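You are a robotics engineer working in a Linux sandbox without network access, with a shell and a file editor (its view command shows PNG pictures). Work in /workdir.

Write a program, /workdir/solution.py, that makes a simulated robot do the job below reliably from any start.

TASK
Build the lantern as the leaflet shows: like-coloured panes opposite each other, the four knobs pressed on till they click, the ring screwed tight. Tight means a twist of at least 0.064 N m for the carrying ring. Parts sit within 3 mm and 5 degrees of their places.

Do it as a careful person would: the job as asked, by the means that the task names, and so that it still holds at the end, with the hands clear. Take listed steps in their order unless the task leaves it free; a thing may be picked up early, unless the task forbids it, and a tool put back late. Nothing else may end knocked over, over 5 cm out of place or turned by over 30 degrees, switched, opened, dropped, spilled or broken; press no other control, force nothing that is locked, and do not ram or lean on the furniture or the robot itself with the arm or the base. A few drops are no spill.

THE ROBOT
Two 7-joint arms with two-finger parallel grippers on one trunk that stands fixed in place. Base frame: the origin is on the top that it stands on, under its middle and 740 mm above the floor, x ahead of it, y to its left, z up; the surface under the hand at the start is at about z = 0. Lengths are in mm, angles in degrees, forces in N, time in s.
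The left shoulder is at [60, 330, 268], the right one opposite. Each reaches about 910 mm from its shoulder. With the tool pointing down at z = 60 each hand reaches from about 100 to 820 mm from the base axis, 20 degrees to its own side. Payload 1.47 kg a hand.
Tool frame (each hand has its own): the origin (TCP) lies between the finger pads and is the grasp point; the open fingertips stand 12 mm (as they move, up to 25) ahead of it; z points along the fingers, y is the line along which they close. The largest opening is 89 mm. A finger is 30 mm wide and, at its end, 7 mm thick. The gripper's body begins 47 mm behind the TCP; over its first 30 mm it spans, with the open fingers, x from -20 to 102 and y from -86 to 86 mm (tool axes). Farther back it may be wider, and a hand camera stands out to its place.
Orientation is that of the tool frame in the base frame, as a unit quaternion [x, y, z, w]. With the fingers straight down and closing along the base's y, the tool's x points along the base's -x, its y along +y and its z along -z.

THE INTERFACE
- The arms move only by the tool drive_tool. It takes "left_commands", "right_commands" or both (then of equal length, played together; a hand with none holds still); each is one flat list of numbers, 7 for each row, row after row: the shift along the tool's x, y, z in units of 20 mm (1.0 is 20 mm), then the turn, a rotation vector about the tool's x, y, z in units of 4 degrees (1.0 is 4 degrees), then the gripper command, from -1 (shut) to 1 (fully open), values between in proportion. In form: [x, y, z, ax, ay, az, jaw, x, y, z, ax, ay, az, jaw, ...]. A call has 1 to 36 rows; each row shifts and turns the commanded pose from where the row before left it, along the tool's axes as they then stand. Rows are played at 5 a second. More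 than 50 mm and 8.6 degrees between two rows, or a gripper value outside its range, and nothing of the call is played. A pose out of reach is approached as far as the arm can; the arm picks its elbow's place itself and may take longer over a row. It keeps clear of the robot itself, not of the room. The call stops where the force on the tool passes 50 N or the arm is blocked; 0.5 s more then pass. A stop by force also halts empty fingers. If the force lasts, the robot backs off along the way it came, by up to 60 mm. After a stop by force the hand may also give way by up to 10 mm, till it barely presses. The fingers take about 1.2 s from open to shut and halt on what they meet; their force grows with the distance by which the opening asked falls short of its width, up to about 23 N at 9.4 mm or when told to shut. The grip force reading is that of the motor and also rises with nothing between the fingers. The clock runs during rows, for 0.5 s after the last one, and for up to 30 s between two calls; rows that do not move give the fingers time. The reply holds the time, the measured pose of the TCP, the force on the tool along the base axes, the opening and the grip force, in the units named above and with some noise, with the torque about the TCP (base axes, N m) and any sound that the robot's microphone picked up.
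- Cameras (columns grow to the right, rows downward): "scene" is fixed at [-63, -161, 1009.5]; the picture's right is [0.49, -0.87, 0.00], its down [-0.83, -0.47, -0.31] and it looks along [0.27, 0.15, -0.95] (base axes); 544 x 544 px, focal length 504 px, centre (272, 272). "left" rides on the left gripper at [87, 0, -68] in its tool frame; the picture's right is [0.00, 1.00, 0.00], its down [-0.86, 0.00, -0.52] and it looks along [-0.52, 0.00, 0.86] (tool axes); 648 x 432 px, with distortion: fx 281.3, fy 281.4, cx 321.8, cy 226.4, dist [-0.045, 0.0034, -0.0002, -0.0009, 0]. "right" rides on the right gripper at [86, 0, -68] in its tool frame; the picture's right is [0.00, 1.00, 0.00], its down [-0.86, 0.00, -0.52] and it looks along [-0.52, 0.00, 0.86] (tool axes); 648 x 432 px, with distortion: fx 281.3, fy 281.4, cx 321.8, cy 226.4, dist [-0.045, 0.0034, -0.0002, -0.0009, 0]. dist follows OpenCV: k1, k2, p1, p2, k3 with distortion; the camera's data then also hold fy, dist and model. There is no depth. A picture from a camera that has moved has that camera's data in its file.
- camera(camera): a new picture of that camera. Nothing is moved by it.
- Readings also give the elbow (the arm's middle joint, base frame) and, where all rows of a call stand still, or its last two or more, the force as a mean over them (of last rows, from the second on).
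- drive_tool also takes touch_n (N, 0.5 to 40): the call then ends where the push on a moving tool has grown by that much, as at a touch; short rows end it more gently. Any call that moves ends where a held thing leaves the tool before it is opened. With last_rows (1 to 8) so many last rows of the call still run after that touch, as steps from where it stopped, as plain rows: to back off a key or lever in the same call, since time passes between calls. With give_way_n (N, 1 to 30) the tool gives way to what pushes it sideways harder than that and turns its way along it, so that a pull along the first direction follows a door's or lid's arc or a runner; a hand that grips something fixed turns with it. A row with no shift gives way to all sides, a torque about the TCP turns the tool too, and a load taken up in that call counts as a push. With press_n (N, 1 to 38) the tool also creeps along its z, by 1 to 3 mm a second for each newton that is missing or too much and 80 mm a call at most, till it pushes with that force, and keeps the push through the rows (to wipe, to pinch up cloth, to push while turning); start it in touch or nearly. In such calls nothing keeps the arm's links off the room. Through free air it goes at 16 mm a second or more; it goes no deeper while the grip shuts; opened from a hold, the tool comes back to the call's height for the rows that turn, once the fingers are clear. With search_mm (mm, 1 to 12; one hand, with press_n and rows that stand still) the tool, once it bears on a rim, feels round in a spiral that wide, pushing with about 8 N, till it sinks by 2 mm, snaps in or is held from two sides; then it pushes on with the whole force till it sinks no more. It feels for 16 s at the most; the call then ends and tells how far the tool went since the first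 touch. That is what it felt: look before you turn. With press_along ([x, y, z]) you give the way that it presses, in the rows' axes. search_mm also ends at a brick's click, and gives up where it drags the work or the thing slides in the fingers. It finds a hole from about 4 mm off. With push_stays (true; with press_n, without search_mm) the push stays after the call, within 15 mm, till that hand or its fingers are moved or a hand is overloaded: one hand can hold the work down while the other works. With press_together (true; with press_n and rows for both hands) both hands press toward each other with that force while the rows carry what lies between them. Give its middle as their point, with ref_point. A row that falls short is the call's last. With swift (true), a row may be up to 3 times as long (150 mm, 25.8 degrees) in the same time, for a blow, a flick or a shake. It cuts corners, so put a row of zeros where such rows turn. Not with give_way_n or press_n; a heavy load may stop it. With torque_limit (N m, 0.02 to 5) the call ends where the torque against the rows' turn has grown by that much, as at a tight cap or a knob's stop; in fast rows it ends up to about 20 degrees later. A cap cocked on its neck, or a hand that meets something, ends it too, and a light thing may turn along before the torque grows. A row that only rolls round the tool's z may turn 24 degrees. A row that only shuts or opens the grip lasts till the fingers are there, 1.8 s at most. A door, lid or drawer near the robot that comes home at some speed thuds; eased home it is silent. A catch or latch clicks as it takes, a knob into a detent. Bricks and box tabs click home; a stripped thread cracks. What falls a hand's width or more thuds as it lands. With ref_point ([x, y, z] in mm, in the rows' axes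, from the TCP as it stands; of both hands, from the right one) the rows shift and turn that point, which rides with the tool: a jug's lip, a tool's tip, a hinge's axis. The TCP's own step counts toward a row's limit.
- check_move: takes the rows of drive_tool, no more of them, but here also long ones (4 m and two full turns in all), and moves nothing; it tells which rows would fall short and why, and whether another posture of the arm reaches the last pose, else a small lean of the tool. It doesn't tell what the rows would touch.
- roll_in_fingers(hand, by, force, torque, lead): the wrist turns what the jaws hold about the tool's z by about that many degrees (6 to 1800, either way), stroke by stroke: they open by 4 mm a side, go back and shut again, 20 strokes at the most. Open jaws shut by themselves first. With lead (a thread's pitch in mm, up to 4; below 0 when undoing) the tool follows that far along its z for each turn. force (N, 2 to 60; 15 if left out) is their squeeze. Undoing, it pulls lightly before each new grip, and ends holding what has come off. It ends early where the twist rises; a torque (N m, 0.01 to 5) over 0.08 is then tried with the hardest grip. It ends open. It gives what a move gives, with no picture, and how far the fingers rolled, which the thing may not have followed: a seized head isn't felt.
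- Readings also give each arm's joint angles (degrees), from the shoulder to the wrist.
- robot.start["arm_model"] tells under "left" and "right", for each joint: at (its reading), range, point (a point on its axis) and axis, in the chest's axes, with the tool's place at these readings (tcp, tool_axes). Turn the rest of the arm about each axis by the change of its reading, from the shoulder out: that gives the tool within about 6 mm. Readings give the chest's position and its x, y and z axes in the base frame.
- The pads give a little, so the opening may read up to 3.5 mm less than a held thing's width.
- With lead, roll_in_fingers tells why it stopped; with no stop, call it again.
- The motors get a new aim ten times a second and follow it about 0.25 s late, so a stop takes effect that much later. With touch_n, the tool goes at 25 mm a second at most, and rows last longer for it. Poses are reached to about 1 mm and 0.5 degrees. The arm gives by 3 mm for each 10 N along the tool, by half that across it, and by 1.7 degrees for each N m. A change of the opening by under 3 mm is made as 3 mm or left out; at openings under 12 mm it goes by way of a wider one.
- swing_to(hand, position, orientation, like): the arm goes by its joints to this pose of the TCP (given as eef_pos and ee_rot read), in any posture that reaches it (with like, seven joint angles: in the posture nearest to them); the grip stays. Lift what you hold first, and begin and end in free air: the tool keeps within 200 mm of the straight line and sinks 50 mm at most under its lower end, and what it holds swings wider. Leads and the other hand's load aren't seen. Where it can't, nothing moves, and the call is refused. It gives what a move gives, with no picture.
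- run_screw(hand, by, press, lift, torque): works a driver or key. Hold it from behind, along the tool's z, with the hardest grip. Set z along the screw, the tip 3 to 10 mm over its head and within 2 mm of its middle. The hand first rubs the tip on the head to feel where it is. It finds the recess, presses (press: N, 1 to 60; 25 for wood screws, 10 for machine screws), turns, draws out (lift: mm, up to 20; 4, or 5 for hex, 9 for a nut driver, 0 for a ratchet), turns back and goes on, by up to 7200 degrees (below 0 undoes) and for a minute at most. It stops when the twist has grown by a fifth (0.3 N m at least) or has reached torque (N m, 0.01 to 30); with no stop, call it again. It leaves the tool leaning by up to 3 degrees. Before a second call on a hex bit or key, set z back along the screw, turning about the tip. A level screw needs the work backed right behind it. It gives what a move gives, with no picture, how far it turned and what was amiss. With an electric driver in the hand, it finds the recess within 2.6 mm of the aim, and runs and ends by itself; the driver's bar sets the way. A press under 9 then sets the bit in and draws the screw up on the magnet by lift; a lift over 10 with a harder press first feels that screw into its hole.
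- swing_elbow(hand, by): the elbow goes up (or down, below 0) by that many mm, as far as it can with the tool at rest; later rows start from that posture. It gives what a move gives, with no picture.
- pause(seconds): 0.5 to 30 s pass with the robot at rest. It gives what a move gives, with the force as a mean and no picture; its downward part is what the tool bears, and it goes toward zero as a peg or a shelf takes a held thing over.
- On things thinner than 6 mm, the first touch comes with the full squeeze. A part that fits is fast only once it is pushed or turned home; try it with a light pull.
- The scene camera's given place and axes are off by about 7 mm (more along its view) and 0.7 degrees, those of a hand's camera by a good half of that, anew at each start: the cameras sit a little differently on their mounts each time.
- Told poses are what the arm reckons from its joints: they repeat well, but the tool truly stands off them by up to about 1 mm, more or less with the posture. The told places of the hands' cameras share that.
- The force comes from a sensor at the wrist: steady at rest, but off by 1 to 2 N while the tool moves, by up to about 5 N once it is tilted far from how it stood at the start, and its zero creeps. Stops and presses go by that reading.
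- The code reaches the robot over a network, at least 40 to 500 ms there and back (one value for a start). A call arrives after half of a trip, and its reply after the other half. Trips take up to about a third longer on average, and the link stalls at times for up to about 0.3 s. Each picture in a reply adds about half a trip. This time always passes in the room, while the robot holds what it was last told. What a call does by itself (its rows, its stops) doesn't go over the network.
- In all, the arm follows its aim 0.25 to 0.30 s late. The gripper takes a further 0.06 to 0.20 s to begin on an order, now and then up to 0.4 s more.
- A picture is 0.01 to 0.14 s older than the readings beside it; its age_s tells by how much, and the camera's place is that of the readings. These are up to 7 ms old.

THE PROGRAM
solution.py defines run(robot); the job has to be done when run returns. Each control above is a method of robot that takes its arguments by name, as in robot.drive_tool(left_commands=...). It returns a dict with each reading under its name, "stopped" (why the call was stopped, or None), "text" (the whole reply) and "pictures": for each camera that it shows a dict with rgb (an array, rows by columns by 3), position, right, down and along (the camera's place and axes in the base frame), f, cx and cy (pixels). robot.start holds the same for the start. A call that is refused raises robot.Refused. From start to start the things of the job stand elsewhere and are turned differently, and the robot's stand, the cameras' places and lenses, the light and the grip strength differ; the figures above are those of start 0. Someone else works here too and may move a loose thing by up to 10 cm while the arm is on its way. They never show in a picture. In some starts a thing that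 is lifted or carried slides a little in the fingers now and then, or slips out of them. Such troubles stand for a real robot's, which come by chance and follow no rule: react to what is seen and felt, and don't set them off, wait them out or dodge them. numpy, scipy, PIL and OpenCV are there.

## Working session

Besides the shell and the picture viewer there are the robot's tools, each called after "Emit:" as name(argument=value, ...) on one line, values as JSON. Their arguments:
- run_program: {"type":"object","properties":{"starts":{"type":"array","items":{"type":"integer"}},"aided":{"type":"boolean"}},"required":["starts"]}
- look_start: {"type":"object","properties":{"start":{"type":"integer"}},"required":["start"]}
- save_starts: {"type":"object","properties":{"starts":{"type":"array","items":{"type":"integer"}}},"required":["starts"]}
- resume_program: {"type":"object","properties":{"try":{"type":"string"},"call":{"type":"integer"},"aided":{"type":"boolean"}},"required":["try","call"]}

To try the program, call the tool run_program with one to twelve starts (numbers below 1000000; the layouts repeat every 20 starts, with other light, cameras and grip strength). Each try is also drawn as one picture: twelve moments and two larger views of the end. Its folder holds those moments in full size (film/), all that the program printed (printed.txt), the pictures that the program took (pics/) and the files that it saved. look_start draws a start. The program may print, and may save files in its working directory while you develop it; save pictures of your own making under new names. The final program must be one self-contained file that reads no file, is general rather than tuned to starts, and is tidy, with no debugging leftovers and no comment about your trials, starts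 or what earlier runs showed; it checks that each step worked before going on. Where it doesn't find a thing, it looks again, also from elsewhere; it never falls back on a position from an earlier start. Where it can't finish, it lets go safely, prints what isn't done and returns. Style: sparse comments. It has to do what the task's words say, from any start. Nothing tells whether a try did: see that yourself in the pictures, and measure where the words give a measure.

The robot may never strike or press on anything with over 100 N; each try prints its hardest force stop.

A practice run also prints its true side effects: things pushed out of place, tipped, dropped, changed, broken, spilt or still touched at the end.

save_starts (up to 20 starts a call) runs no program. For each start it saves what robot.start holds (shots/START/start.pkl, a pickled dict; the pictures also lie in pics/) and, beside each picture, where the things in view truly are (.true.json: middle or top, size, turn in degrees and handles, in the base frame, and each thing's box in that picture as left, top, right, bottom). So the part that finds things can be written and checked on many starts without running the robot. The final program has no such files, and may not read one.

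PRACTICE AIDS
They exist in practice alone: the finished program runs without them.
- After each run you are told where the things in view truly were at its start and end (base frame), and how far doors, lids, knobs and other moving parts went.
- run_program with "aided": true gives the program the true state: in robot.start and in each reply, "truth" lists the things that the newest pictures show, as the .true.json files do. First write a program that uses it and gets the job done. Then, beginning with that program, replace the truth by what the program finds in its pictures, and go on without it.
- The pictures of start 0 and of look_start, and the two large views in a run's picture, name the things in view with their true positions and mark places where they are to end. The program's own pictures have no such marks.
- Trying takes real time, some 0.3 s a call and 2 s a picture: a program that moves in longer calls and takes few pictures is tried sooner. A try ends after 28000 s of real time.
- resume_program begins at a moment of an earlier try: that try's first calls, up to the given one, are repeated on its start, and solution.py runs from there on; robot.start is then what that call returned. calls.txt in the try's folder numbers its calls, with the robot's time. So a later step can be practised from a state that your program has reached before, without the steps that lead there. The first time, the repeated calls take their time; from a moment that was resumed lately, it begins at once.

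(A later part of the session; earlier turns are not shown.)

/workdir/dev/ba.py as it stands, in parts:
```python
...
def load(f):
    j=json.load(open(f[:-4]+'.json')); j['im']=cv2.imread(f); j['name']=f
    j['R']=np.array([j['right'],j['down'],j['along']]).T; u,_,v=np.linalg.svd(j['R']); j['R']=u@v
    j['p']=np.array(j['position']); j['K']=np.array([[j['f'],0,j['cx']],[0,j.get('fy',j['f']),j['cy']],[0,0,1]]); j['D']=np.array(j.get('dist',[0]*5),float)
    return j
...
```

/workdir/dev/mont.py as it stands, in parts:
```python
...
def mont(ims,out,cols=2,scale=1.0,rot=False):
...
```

Emit:
run_program(starts=[12,18,11,6], aided=true)

```text
start 12: the program ran to its end; ended at 89 s after 51 calls; force stops 0; side effects: none; picture: runs/005_start12/film.png
truly, at the start (base frame, mm): lantern plinth middle [296.0, 64.0, 34.0], turned -170.0 degrees; copper oil burner middle [417.0, 97.0, 28.0], turned -3.0 degrees; grooved post middle [401.0, 416.0, 78.0], turned -90.0 degrees; red jali pane middle [371.0, -67.0, 63.0], turned 0.0 degrees; grooved post middle [401.0, 366.0, 78.0], turned -90.0 degrees; green jali pane middle [371.0, -167.0, 63.0], turned 0.0 degrees; grooved post middle [401.0, 316.0, 78.0], turned -90.0 degrees; red jali pane middle [371.0, -117.0, 63.0], turned 0.0 degrees; grooved post middle [401.0, 266.0, 78.0], turned -90.0 degrees; green jali pane middle [371.0, -217.0, 63.0], turned 0.0 degrees; domed lantern roof middle [281.0, 346.0, 53.0], turned -90.0 degrees; acorn knob middle [442.0, -258.0, 20.0], turned -160.0 degrees; acorn knob middle [225.0, -61.0, 20.0], turned -153.0 degrees; acorn knob middle [380.0, -259.0, 20.0], turned -118.0 degrees; carrying ring middle [457.0, -133.0, 14.0], turned 40.0 degrees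; lantern set board middle [331.0, 96.0, 16.0], turned -90.0 degrees
truly, at the end (base frame, mm): lantern plinth middle [296.0, 64.0, 34.0], turned -170.0 degrees; copper oil burner middle [417.0, 97.0, 28.0], turned -3.0 degrees; grooved post middle [401.0, 416.0, 78.0], turned -90.0 degrees; red jali pane middle [371.0, -67.0, 63.0], turned 0.0 degrees; grooved post middle [401.0, 366.0, 78.0], turned -90.0 degrees; green jali pane middle [371.0, -167.0, 63.0], turned 0.0 degrees; grooved post middle [401.0, 316.0, 78.0], turned -90.0 degrees; red jali pane middle [371.0, -117.0, 63.0], turned 0.0 degrees; grooved post middle [401.0, 266.0, 78.0], turned -90.0 degrees; green jali pane middle [371.0, -217.0, 63.0], turned 0.0 degrees; domed lantern roof middle [281.0, 346.0, 53.0], turned -90.0 degrees; acorn knob middle [192.0, -257.0, 13.0], turned 169.0 degrees; acorn knob middle [442.0, -258.0, 20.0], turned -160.0 degrees; acorn knob middle [225.0, -61.0, 20.0], turned -153.0 degrees; acorn knob middle [380.0, -259.0, 20.0], turned -118.0 degrees; carrying ring middle [457.0, -133.0, 14.0], turned 40.0 degrees
, 0.0]
left dq 48.0 dt 1.9 [ 69. -33.   0. 160. -40.  49.  94.] [-0. -0.  0.  0. -0.  0. -0.] [ 0.   0.3 -0.1] 0.3 fk [-0.1  0.1  0.4] None [-0.1, -0.2, 0.1]
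left dq 104.0 dt 3.1 [  -6.   -1.   -0.  152. -119.  -55.   36.] [ 4. -0. -4.  0.  0.  0. -0.] [ 0.   0.1 -0.3] 0.4 fk [-0.4  0.  -0.1] None [-0.2, -0.1, 0.2]
left dq 112.0 dt 3.1 [ 49. -17.   0. 144.  -7.  56. 114.] [-1. -0.  1.  0.  0. -0. -0.] [ 0.  -0.   0.4] 0.4 fk [-0.2  0.2 -0.4] None [0.2, 0.0, 0.0]
left dq 152.0 dt 3.9 [ 51. -14.  -0. 142.  -0.  52. -39.] [ 2. -0. -2. -0. -1.  0.  0.] [ 0.1 -0.2  0.2] 0.2 fk [0.3 0.2 0.5] None [0.2, -0.2, 0.0]
left dq 101.0 dt 2.7 [   7.  -11.   -1.  151.   73.   91. -142.] [ 1.  0. -1.  0. -0.  0. -0.] [0.2 0.2 0.1] 0.3 fk [-0.   0.3 -0.2] None [0.0, 0.0, 0.2]
left dq 294.0 dt 6.7 [-37. -39.  12. 133.   8.  85. 153.] [-1. -0.  0.  0.  0. -0. -1.] [-0.1  0.2  0.3] 0.3 fk [-0.   0.4 -0.5] None [0.2, 0.2, -0.3]
right dq 292.0 dt 6.6 [  47.   16.    0.  103.   19.   80. -139.] [ 1.  0. -1. -0.  0.  0. -0.] [-0.3 -0.3 -0.4] 0.1 fk [-0.4  0.4 -0.4] None [1.0, 0.1, 0.7]
right_joint angles: [47.6, 16.5, -0.6, 102.5, 19.4, 80.3, -139.6]
right_elbow: [149.9, -232.0, 534.0]
chest position: [-0.2, 0.2, 267.9]
chest axes: [[1.0, 0.0, 0.0], [0.0, 1.0, 0.0], [0.0, 0.0, 1.0]]
right dq 109.0 dt 3.0 [ 60.   5.   0. 121.   1.  53. -30.] [ 2. -0. -2. -0.  1.  0. -0.] [-0.7 -0.2  0. ] 0.3 fk [ 0.4  0.3 -0. ] None [0.3, -0.3, -0.2]
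right dq 88.0 dt 2.7 [ 57.   4.  -0. 123.  -1.  53.  58.] [ 5. -0. -5.  0.  1. -0. -0.] [-0.  -0.5  0.1] 0.1 fk [-0.5  0.2 -0.7] None [0.0, 0.3, -0.1]
right dq 45.0 dt 1.8 [ 75.  -7.   1. 137. -41.  50. 102.] [-5. -0.  5.  0.  1. -1. -0.] [-0.5  0.1  0.4] 0.4 fk [-0.4  0.4 -0.5] None [-0.6, -0.2, -0.3]
right dq 213.0 dt 5.1 [  46.  -22.   -1.  159.   78.   31. -112.] [ 0.  0. -0. -0.  0.  0.  0.] [ 0.2 -0.4 -0.5] 0.3 fk [-0.3  0.5 -0.1] None [0.7, 1.0, 1.2]
right dq 235.0 dt 5.6 [ 60.   3.  -0. 123.  -6.  58. 123.] [-10.   0.  10.  -0.  -1.   0.   1.] [ 0.  -0.2  0.3] 0.2 fk [0.1 0.3 0.5] None [0.2, 0.0, 0.1]
right dq 152.0 dt 3.9 [ 61.   6.   0. 120.   0.  54. -29.] [-7.  0.  7. -0. -1.  0.  1.] [ 0.2  0.5 -0.1] 0.3 fk [-0.2  0.7 -0.4] None [0.3, 0.1, 0.1]
right dq 109.0 dt 3.0 [  31.   -4.   -0.  144.   92.   76. -140.] [ 7. -0. -7. -0. -0. -0. -0.] [0.1 0.  0.4] 0.2 fk [0.4 0.2 0.7] None [1.2, 1.6, 2.6]
right dq 292.0 dt 6.7 [-37. -39.  12. 133.   8.  85. 153.] [-1. -0.  1.  0.  0. -0. -1.] [ 0.1 -0.3  0.2] 0.3 fk [0.1 0.1 0.3] None [0.2, 0.4, 0.0]

start 18: the program ran to its end; ended at 92 s after 51 calls; force stops 0; side effects: none; picture: runs/005_start18/film.png
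truly, at the start (base frame, mm): lantern plinth middle [306.0, 141.0, 34.0], turned -97.0 degrees; copper oil burner middle [479.0, -171.0, 19.0], turned -81.0 degrees; grooved post middle [401.0, 366.0, 78.0], turned -90.0 degrees; red jali pane middle [371.0, -117.0, 63.0], turned 0.0 degrees; grooved post middle [401.0, 316.0, 78.0], turned -90.0 degrees; green jali pane middle [371.0, -217.0, 63.0], turned 0.0 degrees; grooved post middle [401.0, 266.0, 78.0], turned -90.0 degrees; red jali pane middle [371.0, -167.0, 63.0], turned 0.0 degrees; grooved post middle [401.0, 216.0, 78.0], turned -90.0 degrees; green jali pane middle [371.0, -267.0, 63.0], turned 0.0 degrees; domed lantern roof middle [281.0, 296.0, 53.0], turned -90.0 degrees; acorn knob middle [183.0, -107.0, 8.0], turned -137.0 degrees; acorn knob middle [272.0, -15.0, 20.0], turned -24.0 degrees; acorn knob middle [183.0, -74.0, 8.0], turned 162.0 degrees; acorn knob middle [230.0, -144.0, 20.0], turned -33.0 degrees; carrying ring middle [455.0, 221.0, 14.0], turned 41.0 degrees
truly, at the end (base frame, mm): lantern plinth middle [306.0, 141.0, 34.0], turned -97.0 degrees; copper oil burner middle [479.0, -171.0, 19.0], turned -81.0 degrees; grooved post middle [401.0, 366.0, 78.0], turned -90.0 degrees; red jali pane middle [371.0, -117.0, 63.0], turned 0.0 degrees; grooved post middle [401.0, 316.0, 78.0], turned -90.0 degrees; green jali pane middle [371.0, -217.0, 63.0], turned 0.0 degrees; grooved post middle [401.0, 266.0, 78.0], turned -90.0 degrees; red jali pane middle [371.0, -167.0, 63.0], turned 0.0 degrees; grooved post middle [401.0, 216.0, 78.0], turned -90.0 degrees; green jali pane middle [371.0, -267.0, 63.0], turned 0.0 degrees; domed lantern roof middle [281.0, 296.0,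 53.0], turned -90.0 degrees; acorn knob middle [183.0, -107.0, 8.0], turned -137.0 degrees; acorn knob middle [272.0, -15.0, 20.0], turned -24.0 degrees; acorn knob middle [183.0, -74.0, 8.0], turned 162.0 degrees; acorn knob middle [230.0, -144.0, 20.0], turned -33.0 degrees; carrying ring middle [455.0, 221.0, 14.0], turned 41.0 degrees
.1]
left dq 136.0 dt 3.5 [ 82. -17.  -4. 150. 136. -49. -72.] [-0. -0.  0.  0. -0.  0.  0.] [-0.3  0.1  0. ] 0.3 fk [ 0.4  0.3 -0.2] None [1.5, -0.2, -0.3]
left dq 119.0 dt 3.2 [ -12.  -35.    2.  165.   51.   70. -127.] [-1. -0.  1.  0.  1.  0. -1.] [ 0.4 -0.3  0.4] 0.3 fk [ 0.2  0.  -0.3] None [1.2, -0.3, 0.0]
left dq 230.0 dt 5.4 [ 39. -28.   0. 152.  -7.  56. 103.] [-2. -0.  2.  0.  1. -0. -1.] [0.2 0.1 0.1] 0.3 fk [-0.5 -0.1 -0.7] None [0.1, 0.0, -0.2]
left dq 151.0 dt 3.8 [ 41. -24.  -0. 150.  -0.  54. -49.] [-0.  0.  0. -0. -0.  0.  0.] [ 0.3 -0.7  0.3] 0.1 fk [-0.2  0.1 -0. ] None [0.4, -0.1, 0.0]
left dq 93.0 dt 2.6 [  -8.   -9.   -0.  149.   61.  100. -145.] [ 2. -0. -2.  0.  0. -0. -0.] [-0.2 -0.5 -0.5] 0.3 fk [ 0.1 -0.1  0.3] None [1.0, -0.1, -0.1]
left dq 297.0 dt 6.6 [-37. -39.  12. 133.   8.  86. 153.] [-1. -0.  1.  0.  0. -0. -1.] [ 0.2 -0.1  0.1] 0.2 fk [ 0.1  0.1 -0.1] None [0.4, -0.2, -0.2]
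right dq 285.0 dt 6.4 [  51.   29.    1.   84.   20.   84. -134.] [-2.  0.  3. -0. -1. -0.  1.] [ 0.1 -0.2 -0.3] 0.2 fk [ 0.  -0.2 -0. ] None [0.5, 0.2, 1.7]
0
right_joint angles: [48.4, 29.3, 3.7, 84.0, 18.5, 84.0, -133.0]
right_elbow: [182.8, -186.1, 497.9]
chest position: [0.1, -0.0, 268.0]
chest axes: [[1.0, 0.0, 0.0], [0.0, 1.0, 0.0], [0.0, 0.0, 1.0]]
right dq 106.0 dt 3.0 [ 63.  18.   0. 104.   1.  57. -27.] [-0. -0.  0.  0. -0.  0.  0.] [-0.7 -0.2 -0.5] 0.2 fk [-0.3  0.2  0.1] None [0.2, 0.2, 0.5]
right dq 87.0 dt 2.6 [ 61.  17.  -0. 106.  -1.  57.  61.] [ 1. -0. -1.  0.  0. -0. -0.] [ 0.2 -0.1 -0.3] 0.1 fk [0.2 0.3 0.2] None [0.1, -0.1, 0.5]
right dq 41.0 dt 1.6 [ 77.   7.  -1. 120. -40.  52. 102.] [ 0. -0. -0.  0. -0.  0.  0.] [-0.2 -0.1  0.1] 0.3 fk [-0.3 -0.3 -0.4] None [0.0, 0.3, -0.3]
right dq 213.0 dt 5.1 [  54.   -8.   -1.  146.   86.   25. -112.] [ 1. -0. -1.  0. -1. -0.  0.] [ 0.4 -0.3  0.6] 0.1 fk [-0.  -0.1 -0.2] None [-0.1, 2.0, 0.8]
right dq 237.0 dt 5.6 [ 63.  16.  -0. 106.  -6.  62. 126.] [ 1.  0. -1. -0.  0.  0. -1.] [ 0.7 -0.1 -0.3] 0.3 fk [ 0.6 -0.3  0.2] None [-0.1, 0.0, 0.3]
right dq 151.0 dt 3.8 [ 64.  19.   0. 102.   0.  59. -26.] [-4. -0.  4.  0. -2. -0.  1.] [ 0.4 -0.3 -0.3] 0.0 fk [ 0.3 -0.1  0.3] None [0.1, 0.1, 0.3]
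right dq 111.0 dt 2.9 [  40.    5.    0.  133.   99.   69. -138.] [-5.  0.  6. -0. -0. -1. -0.] [ 1.2 -0.1 -0.1] 0.2 fk [0.1 0.1 0.5] None [1.0, 2.7, 1.5]
right dq 291.0 dt 6.6 [-37. -39.  12. 133.   8.  85. 153.] [-1. -0.  1.  0.  0.  0. -0.] [-0.5  0.  -0.7] 0.3 fk [-0.1  0.  -0.1] None [0.2, 0.4, 0.2]

start 11: the program ran to its end; ended at 101 s after 51 calls; force stops 0; side effects: none; picture: runs/005_start11/film.png
truly, at the start (base frame, mm): lantern plinth middle [253.0, 33.0, 34.0], turned 12.0 degrees; copper oil burner middle [323.0, 154.0, 28.0], turned 146.0 degrees; grooved post middle [401.0, 416.0, 78.0], turned -90.0 degrees; red jali pane middle [371.0, -67.0, 63.0], turned 0.0 degrees; grooved post middle [401.0, 366.0, 78.0], turned -90.0 degrees; green jali pane middle [371.0, -167.0, 63.0], turned 0.0 degrees; grooved post middle [401.0, 316.0, 78.0], turned -90.0 degrees; red jali pane middle [371.0, -117.0, 63.0], turned 0.0 degrees; grooved post middle [401.0, 266.0, 78.0], turned -90.0 degrees; green jali pane middle [371.0, -217.0, 63.0], turned 0.0 degrees; domed lantern roof middle [281.0, 346.0, 53.0], turned -90.0 degrees; acorn knob middle [215.0, -159.0, 20.0], turned 162.0 degrees; acorn knob middle [309.0, -274.0, 11.0], turned -59.0 degrees; acorn knob middle [196.0, -233.0, 8.0], turned 158.0 degrees; acorn knob middle [439.0, -284.0, 8.0], turned 64.0 degrees; carrying ring middle [404.0, -26.0, 18.0], turned -109.0 degrees
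truly, at the end (base frame, mm): lantern plinth middle [253.0, 33.0, 34.0], turned 12.0 degrees; copper oil burner middle [323.0, 154.0, 28.0], turned 146.0 degrees; grooved post middle [401.0, 416.0, 78.0], turned -90.0 degrees; red jali pane middle [371.0, -67.0, 63.0], turned 0.0 degrees; grooved post middle [401.0, 366.0, 78.0], turned -90.0 degrees; green jali pane middle [371.0, -167.0, 63.0], turned 0.0 degrees; grooved post middle [401.0, 316.0, 78.0], turned -90.0 degrees; red jali pane middle [371.0, -117.0, 63.0], turned 0.0 degrees; grooved post middle [401.0, 266.0, 78.0], turned -90.0 degrees; green jali pane middle [371.0, -217.0, 63.0], turned 0.0 degrees; domed lantern roof middle [281.0, 346.0, 53.0], turned -90.0 degrees; acorn knob middle [215.0, -159.0, 20.0], turned 162.0 degrees; acorn knob middle [309.0, -274.0, 11.0], turned -59.0 degrees; acorn knob middle [196.0, -233.0, 8.0], turned 158.0 degrees; acorn knob middle [439.0, -284.0, 8.0], turned 64.0 degrees; carrying ring middle [404.0, -26.0, 18.0], turned -109.0 degrees
dq 48.0 dt 2.6 [ 78. -29.   2. 155. -38.  53. 103.] [-3. -0.  3.  0.  1. -1. -1.] [ 0.1 -0.  -0.4] 0.4 fk [-0.3 -0.   0.2] None [-0.3, 0.0, 0.0]
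left dq 104.0 dt 3.7 [   1.   -8.    0.  161. -113.  -52.   36.] [ 1.  0. -1. -0. -0.  0. -0.] [0.4 0.6 0.2] 0.1 fk [ 0.4 -0.1 -0.1] None [-0.5, 0.1, -0.1]
left dq 108.0 dt 3.8 [ 58. -17.   0. 144.  -6.  57. 122.] [-3. -0.  3.  0.  1.  0. -1.] [-0.3  0.3  0.1] 0.1 fk [0.3 0.1 0.4] None [0.1, 0.1, 0.0]
left dq 152.0 dt 4.6 [ 59. -14.   0. 142.  -0.  52. -31.] [-1. -0.  1. -0.  0.  0. -0.] [-0.4 -0.2 -0.1] 0.2 fk [-0.2 -0.2  0.4] None [0.0, 0.0, 0.2]
left dq 106.0 dt 3.2 [  16.  -19.   -1.  159.   80.   85. -140.] [ 0.  0. -0. -0. -0. -0.  0.] [ 0.7 -0.1  0. ] 0.1 fk [-0.3  0.1  0.3] None [-0.6, 0.9, -0.4]
left dq 292.0 dt 7.3 [-37. -39.  12. 133.   8.  85. 153.] [-1.  0.  1. -0.  0.  0. -1.] [-0.2  0.5  0.2] 0.3 fk [ 0.5 -0.3  0.1] None [0.1, 0.3, 0.2]
right dq 291.0 dt 6.8 [  48.    7.    0.  115.   20.   77. -139.] [-3. -0.  4.  0. -1. -0.  1.] [-0.1  0.3 -0.3] 0.3 fk [-0.2 -0.   0.2] None [0.3, -0.6, -0.2]
.1
right_joint angles: [44.9, 6.8, 3.9, 115.3, 19.3, 76.5, -138.7]
right_elbow: [119.0, -265.8, 553.0]
chest position: [0.0, 0.0, 268.1]
chest axes: [[1.0, 0.0, 0.0], [0.0, 1.0, 0.0], [0.0, 0.0, 1.0]]
right dq 111.0 dt 3.9 [ 63.  -4.  -0. 131.   1.  51. -27.] [-11.   0.  11.  -0.   1.   0.  -1.] [-0.6  0.3 -0.4] 0.2 fk [-0.5 -0.2 -0.2] None [0.1, 0.0, -0.1]
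right dq 88.0 dt 3.3 [ 60.  -5.   0. 133.  -1.  52.  60.] [-4. -0.  4.  0.  0. -0. -0.] [-0.1 -0.1 -0.1] 0.3 fk [ 0.2 -0.1  0.1] None [0.2, -0.1, 0.2]
right dq 45.0 dt 2.6 [ 80. -14.   1. 143. -40.  53. 106.] [-3. -0.  3.  0.  1. -1. -1.] [-0.3 -0.1  0.1] 0.3 fk [0.1 0.3 0.7] None [-0.6, 0.6, 0.1]
right dq 97.0 dt 3.5 [  16.   -6.    0.  158. -102.  -45.   40.] [ 4. -0. -4.  0. -0.  1.  0.] [0.1 0.3 0.1] 0.4 fk [-0.1 -0.1 -0.1] None [-1.3, -0.9, -0.8]
right dq 101.0 dt 3.7 [ 63.  -6.   0. 133.  -6.  57. 126.] [-5. -0.  5.  0.  0. -0. -0.] [-0.6 -0.1 -0.5] 0.3 fk [-0.2 -0.1 -0.3] None [0.0, 0.1, -0.1]
right dq 152.0 dt 4.6 [ 64.  -3.  -0. 130.  -0.  53. -26.] [-3. -0.  3.  0. -0.  0.  0.] [-0.3 -0.1 -0.4] 0.3 fk [ 0.5 -0.1  0.4] None [0.2, -0.1, 0.1]
right dq 112.0 dt 3.3 [  30.  -14.   -1.  154.   91.   76. -140.] [ 1. -0. -1. -0. -0. -0.  0.] [ 0.7 -0.3  0.8] 0.1 fk [-0.1  0.1 -0.1] None [-3.2, -1.5, -1.6]
right dq 292.0 dt 7.4 [-37. -39.  12. 133.   8.  85. 153.] [-1.  0.  1. -0.  0.  0. -1.] [ 0.3  0.3 -0.1] 0.3 fk [ 0.1 -0.3 -0.1] None [0.0, 0.1, -0.1]

start 6: the program ran to its end; ended at 109 s after 51 calls; force stops 0; side effects: none; picture: runs/005_start6/film.png
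truly, at the start (base frame, mm): lantern plinth middle [266.0, 114.0, 34.0], turned 28.0 degrees; copper oil burner middle [435.0, 11.0, 28.0], turned -167.0 degrees; grooved post middle [401.0, 416.0, 78.0], turned -90.0 degrees; red jali pane middle [371.0, -71.0, 63.0], turned 0.0 degrees; grooved post middle [401.0, 366.0, 78.0], turned -90.0 degrees; green jali pane middle [371.0, -171.0, 63.0], turned 0.0 degrees; grooved post middle [401.0, 316.0, 78.0], turned -90.0 degrees; red jali pane middle [371.0, -121.0, 63.0], turned 0.0 degrees; grooved post middle [401.0, 266.0, 78.0], turned -90.0 degrees; green jali pane middle [371.0, -221.0, 63.0], turned 0.0 degrees; domed lantern roof middle [281.0, 346.0, 53.0], turned -90.0 degrees; acorn knob middle [227.0, -166.0, 20.0], turned -31.0 degrees; acorn knob middle [307.0, -106.0, 20.0], turned -59.0 degrees; acorn knob middle [303.0, -174.0, 20.0], turned -23.0 degrees; acorn knob middle [283.0, -19.0, 20.0], turned 35.0 degrees; carrying ring middle [466.0, 294.0, 6.0], turned 12.0 degrees
truly, at the end (base frame, mm): lantern plinth middle [266.0, 114.0, 34.0], turned 28.0 degrees; copper oil burner middle [435.0, 11.0, 28.0], turned -167.0 degrees; grooved post middle [401.0, 416.0, 78.0], turned -90.0 degrees; red jali pane middle [371.0, -71.0, 63.0], turned 0.0 degrees; grooved post middle [401.0, 366.0, 78.0], turned -90.0 degrees; green jali pane middle [371.0, -171.0, 63.0], turned 0.0 degrees; grooved post middle [401.0, 316.0, 78.0], turned -90.0 degrees; red jali pane middle [371.0, -121.0, 63.0], turned 0.0 degrees; grooved post middle [401.0, 266.0, 78.0], turned -90.0 degrees; green jali pane middle [371.0, -221.0, 63.0], turned 0.0 degrees; domed lantern roof middle [281.0, 346.0, 53.0],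 turned -90.0 degrees; acorn knob middle [227.0, -166.0, 20.0], turned -31.0 degrees; acorn knob middle [307.0, -106.0, 20.0], turned -59.0 degrees; acorn knob middle [303.0, -174.0, 20.0], turned -23.0 degrees; acorn knob middle [283.0, -19.0, 20.0], turned 35.0 degrees; carrying ring middle [466.0, 294.0, 6.0], turned 12.0 degrees
.1]
left dq 139.0 dt 4.0 [ 91. -13.  -3. 147. 138. -53. -64.] [-3.  0.  3.  0.  0.  0. -0.] [-0.3 -0.4 -0.4] 0.3 fk [0.2 0.5 0. ] None [-0.2, 0.8, -0.8]
left dq 266.0 dt 6.7 [ -19.   -4.    0.  157. -127.  -59.   31.] [ 8. -0. -8. -0. -0.  1.  0.] [0.1 0.2 0.1] 0.3 fk [ 0.2  0.1 -0.2] None [0.1, 2.0, 0.5]
left dq 122.0 dt 3.7 [ 47. -30.   0. 154.  -7.  58. 111.] [-3.  0.  3. -0.  1. -0. -1.] [-0.4 -0.4 -0.2] 0.3 fk [ 0.4 -0.2  0.2] None [-0.4, 0.0, 0.0]
left dq 150.0 dt 4.4 [ 49. -26.  -0. 152.  -0.  54. -41.] [ 0. -0. -0. -0. -0.  0.  0.] [-0.2  0.1 -0.1] 0.3 fk [-0.2 -0.5  0.3] None [-0.3, 0.4, -0.5]
left dq 100.0 dt 2.9 [  -4.  -17.   -1.  157.   65.   97. -143.] [ 1.  0. -1. -0. -0. -0. -0.] [ 0.1 -0.3  0.1] 0.2 fk [ 0.2 -0.   0.1] None [0.8, 0.1, 2.8]
left dq 296.0 dt 7.1 [-37. -39.  12. 133.   8.  86. 153.] [-1. -0.  1.  0.  0.  0. -0.] [ 0.   0.  -0.1] 0.2 fk [-0.1 -0.2 -0.6] None [-0.4, 0.1, -0.2]
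right dq 285.0 dt 6.7 [  52.   20.    1.   98.   21.   79. -134.] [-4. -0.  5.  0. -1. -1.  1.] [0.2 0.3 0.1] 0.3 fk [-0.1  0.3  0.7] None [-0.2, -0.3, -0.2]
1
right_joint angles: [48.4, 19.7, 5.3, 98.2, 19.4, 78.6, -133.1]
right_elbow: [155.0, -215.8, 526.1]
chest position: [0.0, -0.0, 267.8]
chest axes: [[1.0, 0.0, 0.0], [0.0, 1.0, 0.0], [0.0, 0.0, 1.0]]
right dq 109.0 dt 3.4 [ 66.  11.   0. 114.   1.  54. -24.] [ 1.  0. -1. -0.  0.  0.  0.] [ 0.  -0.1  0. ] 0.2 fk [-0.2  0.  -0.3] None [-0.1, -0.2, 0.0]
right dq 87.0 dt 3.1 [ 63.   9.  -0. 116.  -1.  55.  64.] [ 2.  0. -2.  0.  1. -0. -1.] [-0.1 -0.2 -0.5] 0.2 fk [ 0.  -0.3 -0.8] None [-0.1, 0.0, 0.0]
right dq 42.0 dt 2.0 [ 81.   1.  -0. 127. -39.  54. 106.] [-4. -0.  4. -0. -0. -0. -0.] [0.4 0.3 0.2] 0.1 fk [ 0.2 -0.   0.1] None [0.1, 0.0, 0.2]
right dq 216.0 dt 5.6 [  59.  -17.   -1.  155.   87.   23. -111.] [ 0.  0. -0. -0. -0.  0.  0.] [0.4 0.1 0.2] 0.3 fk [-0.1 -0.2 -0.2] None [-0.2, -0.3, 0.1]
right dq 240.0 dt 5.9 [ 66.   8.  -0. 116.  -6.  60. 129.] [ 0.  0. -0. -0.  0. -0.  0.] [ 0.2  0.4 -0.3] 0.1 fk [-0.5  0.4  0.4] None [-0.3, 0.0, 0.1]
right dq 152.0 dt 4.3 [ 66.  11.   0. 113.   0.  56. -24.] [-3. -0.  4.  0. -1. -0.  1.] [-0.2  0.4  0.1] 0.3 fk [-0.3  0.2  0.1] None [-0.3, 0.2, -0.1]
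right dq 116.0 dt 3.2 [  41.   -3.   -0.  143.  100.   69. -140.] [ 6.  0. -6. -0. -0. -0. -0.] [0.2 0.1 0.2] 0.2 fk [-0.7  0.2 -0.2] None [0.1, -0.2, 0.3]
right dq 292.0 dt 7.1 [-37. -39.  12. 133.   8.  86. 153.] [-1. -0.  1. -0.  1.  0. -1.] [-0.1  0.4  0.3] 0.2 fk [ 0.1 -0.2 -0.3] None [-0.2, 0.1, -0.1]
```

```bash
cd /workdir; ls runs; cat runs/*_start12/printed.txt | cut -c1-260; ls -l --time-style=full-iso runs/*/left0.pkl runs/*/righth.pkl | awk '{print $7,$9}'
```

```text
002_start3
003_start0
004_start0
005_start11
005_start12
005_start18
005_start6
right dq 291.0 dt 6.5 [-37. -39.  12. 133.   8.  85. 153.] [ 0. -0. -0.  0. -0. -0.  0.] [ 0.5  0.2 -0.2] 0.3 fk [-0.3  0.1  0.3] None [0.4, -0.1, -0.1]
left dq 17.0 dt 1.2 [  36.    1.    0.  122.   15.   79. -150.] [ 3. -0. -3.  0. -0. -0. -0.] [-0.5  0.2 -0.5] 0.1 fk [-0.2  0.   0.1] None [0.0, -0.2, -0.1]
right_joint angles: [-36.1, -39.4, 12.2, 133.4, 7.8, 85.3, 152.6]
right_elbow: [-52.1, -235.3, 527.0]
chest position: [-0.2, 0.2, 267.9]
chest axes: [[1.0, 0.0, 0.0], [0.0, 1.0, 0.0], [0.0, 0.0, 1.0]]
left dq 109.0 dt 3.1 [ 51. -15.  -0. 142.   1.  51. -40.] [-1. -0.  1.  0.  1. -0. -0.] [-0.1  0.1  0.2] 0.3 fk [-0.3  0.1  0.2] None [0.1, -0.2, 0.2]
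left dq 87.0 dt 2.6 [ 46. -15.   0. 143.  -1.  51.  47.] [-2. -0.  2. -0.  1.  0. -0.] [0.3 0.1 0.3] 0.2 fk [-0.2  0.2  0.2] None [0.1, -0.2, 0.0]
left dq 48.0 dt 1.9 [ 69. -33.   0. 160. -40.  49.  94.] [-0. -0.  0.  0. -0.  0. -0.] [ 0.   0.3 -0.1] 0.3 fk [-0.1  0.1  0.4] None [-0.1, -0.2, 0.1]
left dq 104.0 dt 3.1 [  -6.   -1.   -0.  152. -119.  -55.   36.] [ 4. -0. -4.  0.  0.  0. -0.] [ 0.   0.1 -0.3] 0.4 fk [-0.4  0.  -0.1] None [-0.2, -0.1, 0.2]
left dq 112.0 dt 3.1 [ 49. -17.   0. 144.  -7.  56. 114.] [-1. -0.  1.  0.  0. -0. -0.] [ 0.  -0.   0.4] 0.4 fk [-0.2  0.2 -0.4] None [0.2, 0.0, 0.0]
left dq 152.0 dt 3.9 [ 51. -14.  -0. 142.  -0.  52. -39.] [ 2. -0. -2. -0. -1.  0.  0.] [ 0.1 -0.2  0.2] 0.2 fk [0.3 0.2 0.5] None [0.2, -0.2, 0.0]
left dq 101.0 dt 2.7 [   7.  -11.   -1.  151.   73.   91. -142.] [ 1.  0. -1.  0. -0.  0. -0.] [0.2 0.2 0.1] 0.3 fk [-0.   0.3 -0.2] None [0.0, 0.0, 0.2]
left dq 294.0 dt 6.7 [-37. -39.  12. 133.   8.  85. 153.] [-1. -0.  0.  0.  0. -0. -1.] [-0.1  0.2  0.3] 0.3 fk [-0.   0.4 -0.5] None [0.2, 0.2, -0.3]
right dq 292.0 dt 6.6 [  47.   16.    0.  103.   19.   80. -139.] [ 1.  0. -1. -0.  0.  0. -0.] [-0.3 -0.3 -0.4] 0.1 fk [-0.4  0.4 -0.4] None [1.0, 0.1, 0.7]
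right_joint angles: [47.6, 16.5, -0.6, 102.5, 19.4, 80.3, -139.6]
right_elbow: [149.9, -232.0, 534.0]
chest position: [-0.2, 0.2, 267.9]
chest axes: [[1.0, 0.0, 0.0], [0.0, 1.0, 0.0], [0.0, 0.0, 1.0]]
right dq 109.0 dt 3.0 [ 60.   5.   0. 121.   1.  53. -30.] [ 2. -0. -2. -0.  1.  0. -0.] [-0.7 -0.2  0. ] 0.3 fk [ 0.4  0.3 -0. ] None [0.3, -0.3, -0.2]
right dq 88.0 dt 2.7 [ 57.   4.  -0. 123.  -1.  53.  58.] [ 5. -0. -5.  0.  1. -0. -0.] [-0.  -0.5  0.1] 0.1 fk [-0.5  0.2 -0.7] None [0.0, 0.3, -0.1]
right dq 45.0 dt 1.8 [ 75.  -7.   1. 137. -41.  50. 102.] [-5. -0.  5.  0.  1. -1. -0.] [-0.5  0.1  0.4] 0.4 fk [-0.4  0.4 -0.5] None [-0.6, -0.2, -0.3]
right dq 213.0 dt 5.1 [  46.  -22.   -1.  159.   78.   31. -112.] [ 0.  0. -0. -0.  0.  0.  0.] [ 0.2 -0.4 -0.5] 0.3 fk [-0.3  0.5 -0.1] None [0.7, 1.0, 1.2]
right dq 235.0 dt 5.6 [ 60.   3.  -0. 123.  -6.  58. 123.] [-10.   0.  10.  -0.  -1.   0.   1.] [ 0.  -0.2  0.3] 0.2 fk [0.1 0.3 0.5] None [0.2, 0.0, 0.1]
right dq 152.0 dt 3.9 [ 61.   6.   0. 120.   0.  54. -29.] [-7.  0.  7. -0. -1.  0.  1.] [ 0.2  0.5 -0.1] 0.3 fk [-0.2  0.7 -0.4] None [0.3, 0.1, 0.1]
right dq 109.0 dt 3.0 [  31.   -4.   -0.  144.   92.   76. -140.] [ 7. -0. -7. -0. -0. -0. -0.] [0.1 0.  0.4] 0.2 fk [0.4 0.2 0.7] None [1.2, 1.6, 2.6]
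right dq 292.0 dt 6.7 [-37. -39.  12. 133.   8.  85. 153.] [-1. -0.  1.  0.  0. -0. -1.] [ 0.1 -0.3  0.2] 0.3 fk [0.1 0.1 0.3] None [0.2, 0.4, 0.0]
09:20:50.899146728 runs/005_start11/left0.pkl
09:22:49.180010277 runs/005_start11/righth.pkl
09:20:50.620015602 runs/005_start12/left0.pkl
09:22:39.519529834 runs/005_start12/righth.pkl
09:20:52.077555735 runs/005_start18/left0.pkl
09:22:43.063607408 runs/005_start18/righth.pkl
09:20:57.039616380 runs/005_start6/left0.pkl
09:22:56.201853984 runs/005_start6/righth.pkl
```

```bash
cd /workdir
python3 - <<'E'
import pickle,numpy as np,sys
sys.path.insert(0,'dev'); from mont import mont
from scipy.spatial.transform import Rotation as Rot
np.set_printoptions(suppress=True,linewidth=170)
for i in range(0,20,2):
    s=pickle.load(open(f'shots/{i}/start.pkl','rb'))
    for h in('left','right'):
        R=Rot.from_quat(s[h+'_ee_rot']).as_matrix();c=s['pictures'][h]
        print(i,h,(R.T@(c['position']-s[h+'_eef_pos'])).round(1),(R.T@c['along']).round(3),(R.T@c['right']).round(3),c['f'],c['cx'],c['cy'],c['dist'][:2],c['rgb'].shape)
    c=s['pictures']['scene'];print('   scene',c['position'],c['f'],c['rgb'].shape,'dist' in c)
def L(n):
    r=pickle.load(open(n+'.pkl','rb')); return list(r['pictures'].values())[0]['rgb'][:,:,::-1].copy()
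mont([L(f'runs/005_start{s}/{n}') for s in (12,6) for n in ['leftf0','leftf1','leftf2']]+[L(f'runs/005_start11/{n}') for n in ['rightf1','righth','right1']],'pics/m.png',3,.9)
E
```

```text
0 left [ 87.3  -0.9 -68.2] [-0.518  0.     0.856] [0.001 1.    0.   ] 281.3 321.8 226.4 [-0.045   0.0034] (432, 648, 3)
0 right [ 88.1   0.4 -68.5] [-0.516 -0.     0.856] [-0.001  1.     0.   ] 281.3 321.8 226.4 [-0.045   0.0034] (432, 648, 3)
   scene [ -63.  -161.  1009.5] 504.3 (544, 544, 3) False
2 left [ 86.1   0.7 -67.9] [-0.517  0.001  0.856] [ 0.     1.    -0.001] 281.3 321.8 226.4 [-0.045   0.0034] (432, 648, 3)
2 right [ 85.5  -0.5 -68.2] [-0.517  0.001  0.856] [ 0.001  1.    -0.   ] 281.3 321.8 226.4 [-0.045   0.0034] (432, 648, 3)
   scene [-127.8   46.   973.2] 549.4 (544, 544, 3) False
4 left [ 85.8   0.8 -67.9] [-0.516 -0.001  0.856] [0.001 1.    0.001] 281.3 321.8 226.4 [-0.045   0.0034] (432, 648, 3)
4 right [ 85.2  -1.2 -68.6] [-0.517 -0.     0.856] [0.001 1.    0.001] 281.3 321.8 226.4 [-0.045   0.0034] (432, 648, 3)
   scene [ -32.6   13.9 1031.6] 599.4 (544, 544, 3) False
6 left [ 87.1  -1.  -68. ] [-0.518  0.     0.856] [-0.     1.    -0.001] 281.3 321.8 226.4 [-0.045   0.0034] (432, 648, 3)
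6 right [ 88.5   0.2 -68.4] [-0.518  0.001  0.855] [-0.     1.    -0.001] 281.3 321.8 226.4 [-0.045   0.0034] (432, 648, 3)
   scene [ 57.5   2.1 971.7] 506.5 (544, 544, 3) False
8 left [ 86.8  -0.8 -68.1] [-0.518 -0.     0.856] [-0.001  1.    -0.   ] 281.3 321.8 226.4 [-0.045   0.0034] (432, 648, 3)
8 right [ 88.6  -0.1 -68.4] [-0.519 -0.     0.855] [-0.  1. -0.] 281.3 321.8 226.4 [-0.045   0.0034] (432, 648, 3)
   scene [-105.4   58.8  978.4] 565.4 (544, 544, 3) False
10 left [ 86.   -1.2 -67.6] [-0.516 -0.     0.857] [-0.  1.  0.] 281.3 321.8 226.4 [-0.045   0.0034] (432, 648, 3)
10 right [ 88.   -1.5 -68.7] [-0.515 -0.     0.857] [0.001 1.    0.001] 281.3 321.8 226.4 [-0.045   0.0034] (432, 648, 3)
   scene [ 48.  229.6 983.5] 518.3 (544, 544, 3) False
12 left [ 85.9   0.5 -67.8] [-0.518 -0.001  0.855] [-0.002  1.    -0.   ] 281.3 321.8 226.4 [-0.045   0.0034] (432, 648, 3)
12 right [ 85.2  -0.8 -68.3] [-0.516 -0.     0.856] [-0.001  1.    -0.   ] 281.3 321.8 226.4 [-0.045   0.0034] (432, 648, 3)
   scene [-173.2 -390.7  787.3] 659.1 (544, 544, 3) False
14 left [ 86.2  -0.8 -67.9] [-0.516  0.001  0.856] [-0.     1.    -0.001] 281.3 321.8 226.4 [-0.045   0.0034] (432, 648, 3)
14 right [ 87.8  -1.1 -68.2] [-0.517  0.001  0.856] [ 0.001  1.    -0.   ] 281.3 321.8 226.4 [-0.045   0.0034] (432, 648, 3)
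   scene [-68.6 -15.9 980.1] 516.6 (544, 544, 3) False
16 left [ 85.5  -0.4 -67.9] [-0.517 -0.001  0.856] [0.001 1.    0.002] 281.3 321.8 226.4 [-0.045   0.0034] (432, 648, 3)
16 right [ 86.5  -1.9 -68.2] [-0.518 -0.001  0.856] [0.    1.    0.002] 281.3 321.8 226.4 [-0.045   0.0034] (432, 648, 3)
   scene [-95.2  11.9 780. ] 221.0 (544, 544, 3) False
18 left [ 85.9  -0.3 -68.2] [-0.516 -0.001  0.856] [0.    1.    0.001] 281.3 321.8 226.4 [-0.045   0.0034] (432, 648, 3)
18 right [ 86.3  -1.5 -68.1] [-0.517 -0.     0.856] [0.001 1.    0.001] 281.3 321.8 226.4 [-0.045   0.0034] (432, 648, 3)
   scene [-115.5  474.1  767.6] 594.3 (544, 544, 3) False
```

View /workdir/pics/m.png

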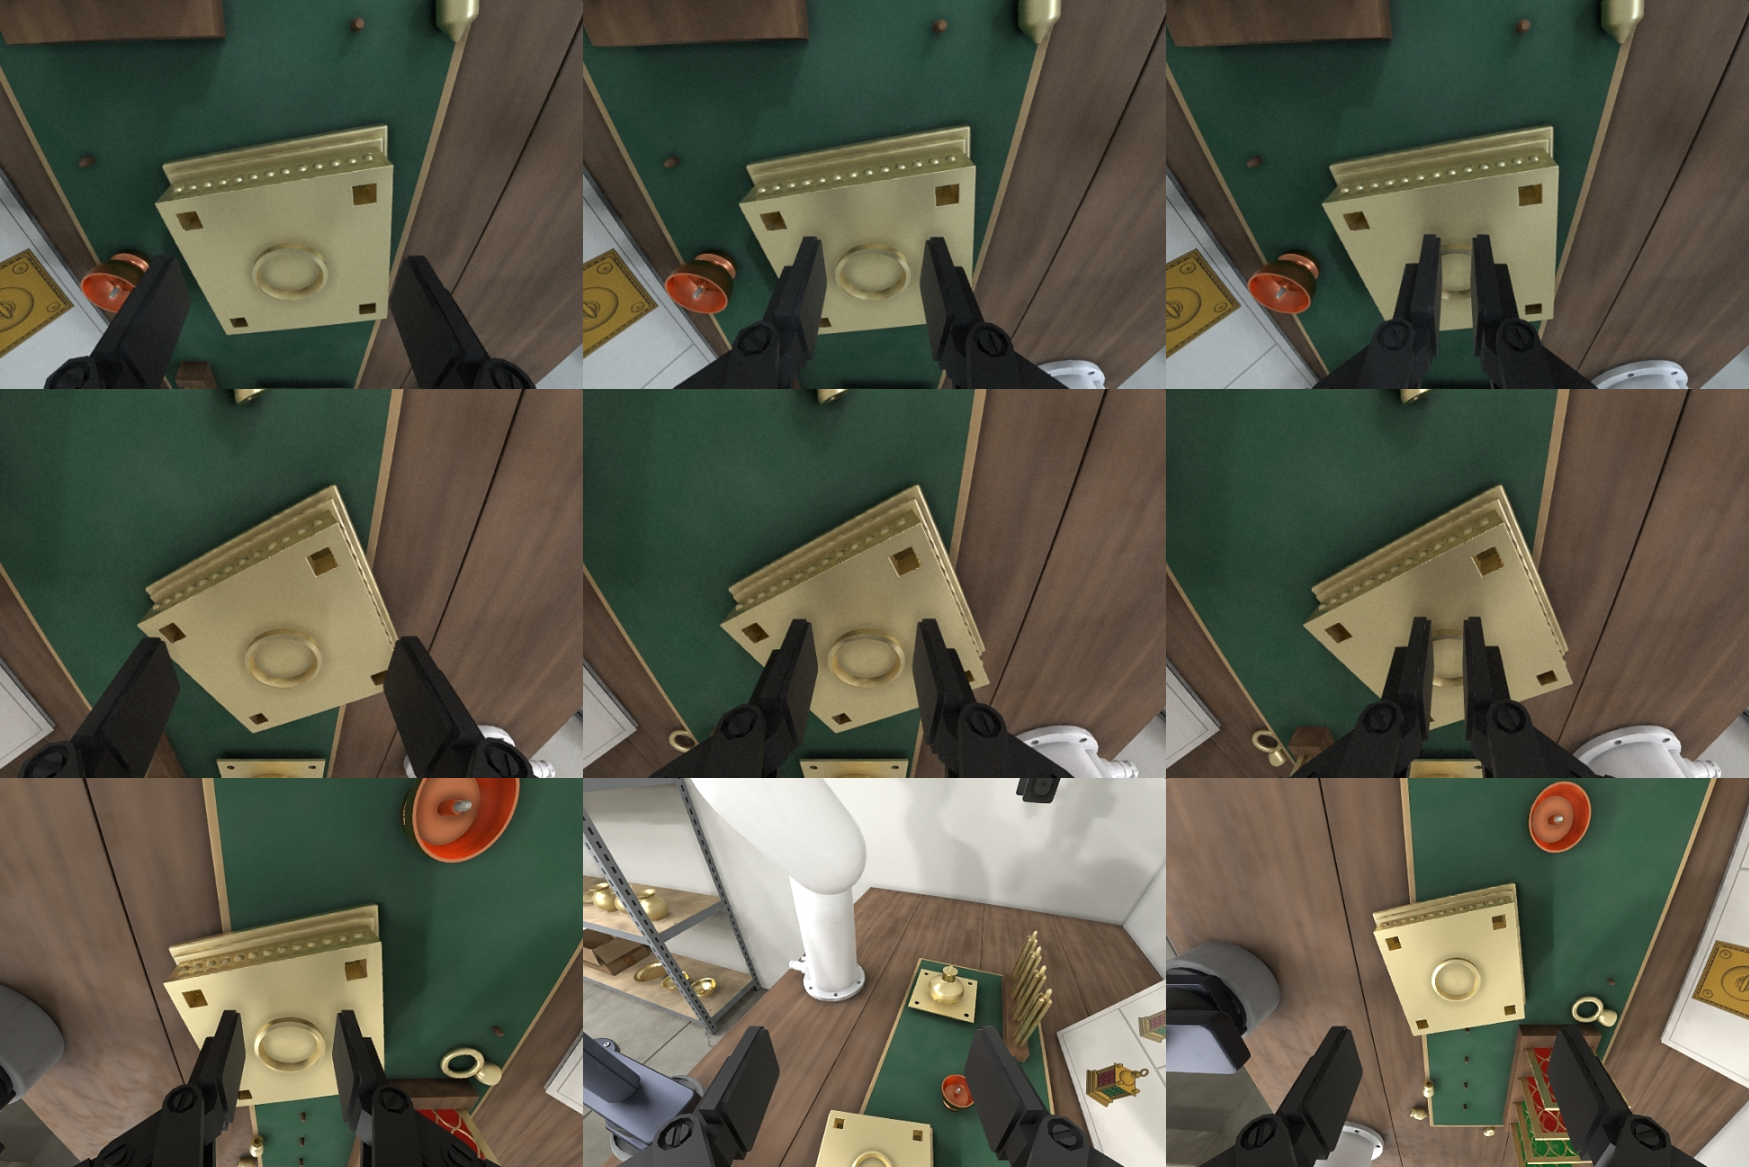

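```bash
cd /workdir; python3 - <<'E'
import pickle,numpy as np,sys
from scipy.spatial.transform import Rotation as Rot
np.set_printoptions(suppress=True,linewidth=170)
for i in (12,6):
    for h in('left','right'):
      for n in ['0','1','2','3','4','5','f0','f2','h']:
        r=pickle.load(open(f'runs/005_start{i}/{h}{n}.pkl','rb'));s=r['state']
        R=Rot.from_quat(s[h+'_ee_rot']).as_matrix();c=r['pictures'][h]
        print(i,h,n,(R.T@(c['position']-s[h+'_eef_pos'])).round(1),(R.T@c['along']).round(3),(R.T@c['right']).round(3),s[h+'_opening'])
E
```

```text
12 left 0 [ 86.2   0.3 -68. ] [-0.518  0.001  0.855] [-0.     1.    -0.001] 88.8
12 left 1 [ 86.2  -0.6 -67.9] [-0.517 -0.001  0.856] [-0.002  1.    -0.   ] 88.8
12 left 2 [ 87.2  -0.5 -67.8] [-0.518 -0.002  0.855] [-0.003  1.     0.001] 88.8
12 left 3 [ 87.4  -0.3 -67.5] [-0.518 -0.002  0.856] [-0.     1.     0.002] 88.8
12 left 4 [ 86.8  -0.5 -68.2] [-0.519  0.001  0.855] [-0.002  1.    -0.003] 88.8
12 left 5 [ 87.    0.6 -67.4] [-0.518 -0.003  0.856] [-0.002  1.     0.002] 88.8
12 left f0 [ 85.8  -0.4 -67.9] [-0.517 -0.001  0.856] [-0.001  1.     0.001] 88.8
12 left f2 [ 86.4  -0.8 -67.9] [-0.518  0.001  0.855] [-0.002  1.    -0.002] 13.7
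12 left h [ 86.6  -0.6 -68.7] [-0.518  0.002  0.856] [-0.001  1.    -0.003] 88.8
12 right 0 [ 85.4  -1.  -69. ] [-0.516 -0.     0.857] [-0.002  1.    -0.001] 88.8
12 right 1 [ 85.8   1.6 -68.5] [-0.517 -0.     0.856] [-0.001  1.    -0.   ] 88.8
12 right 2 [ 87.8   0.7 -68.3] [-0.518 -0.001  0.855] [-0.001  1.     0.   ] 88.8
12 right 3 [ 88.    0.9 -67.3] [-0.517  0.001  0.856] [-0.001  1.    -0.002] 88.8
12 right 4 [ 86.6   1.5 -68.3] [-0.517 -0.001  0.856] [-0.001  1.     0.   ] 88.8
12 right 5 [ 87.8  -0.8 -68.3] [-0.518 -0.001  0.856] [-0.     1.     0.001] 88.8
12 right f0 [ 86.3   1.3 -68.9] [-0.514  0.001  0.858] [-0.001  1.    -0.001] 88.8
12 right f2 [ 85.9   1.1 -68.4] [-0.518 -0.     0.856] [-0.001  1.    -0.001] 13.7
12 right h [ 86.8   1.3 -69.4] [-0.516  0.001  0.857] [ 0.     1.    -0.001] 88.8
6 left 0 [ 87.1  -0.8 -67.5] [-0.518  0.001  0.855] [ 0.001  1.    -0.001] 88.8
6 left 1 [ 87.5   0.8 -67.8] [-0.518 -0.002  0.855] [-0.003  1.     0.001] 88.8
6 left 2 [ 85.9   0.8 -68. ] [-0.518 -0.001  0.856] [0.001 1.    0.001] 88.8
6 left 3 [ 86.1   0.9 -68.2] [-0.517 -0.002  0.856] [-0.002  1.     0.002] 88.8
6 left 4 [ 87.3   0.7 -67.2] [-0.519  0.001  0.855] [-0.001  1.    -0.002] 88.8
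6 left 5 [ 85.9  -0.2 -67.8] [-0.519 -0.002  0.855] [-0.     1.     0.002] 88.8
6 left f0 [ 87.7   0.1 -67.1] [-0.518 -0.001  0.856] [-0.001  1.     0.001] 88.8
6 left f2 [ 87.6   0.5 -68. ] [-0.519 -0.     0.855] [-0.  1. -0.] 13.6
6 left h [ 86.7   0.3 -67.2] [-0.517 -0.     0.856] [-0.001  1.    -0.   ] 88.4
6 right 0 [ 88.3   0.4 -67.4] [-0.518  0.     0.855] [-0.002  1.    -0.001] 88.8
6 right 1 [ 87.3  -1.8 -68.1] [-0.518  0.001  0.856] [-0.     1.    -0.001] 88.8
6 right 2 [ 85.   -0.8 -68.2] [-0.517 -0.001  0.856] [-0.001  1.     0.001] 88.8
6 right 3 [ 85.1  -0.6 -68.7] [-0.517  0.001  0.856] [-0.001  1.    -0.002] 88.8
6 right 4 [ 87.7  -2.2 -67.7] [-0.517  0.002  0.856] [-0.     1.    -0.003] 88.8
6 right 5 [ 85.5   1.6 -68.5] [-0.517 -0.001  0.856] [-0.001  1.     0.001] 88.8
6 right f0 [ 87.5  -1.6 -68.5] [-0.517 -0.001  0.856] [-0.001  1.     0.001] 88.8
6 right f2 [ 87.4  -2.  -68.5] [-0.517  0.001  0.856] [-0.     1.    -0.001] 13.6
6 right h [ 87.4  -1.5 -66.5] [-0.518  0.001  0.856] [-0.     1.    -0.001] 88.8
```

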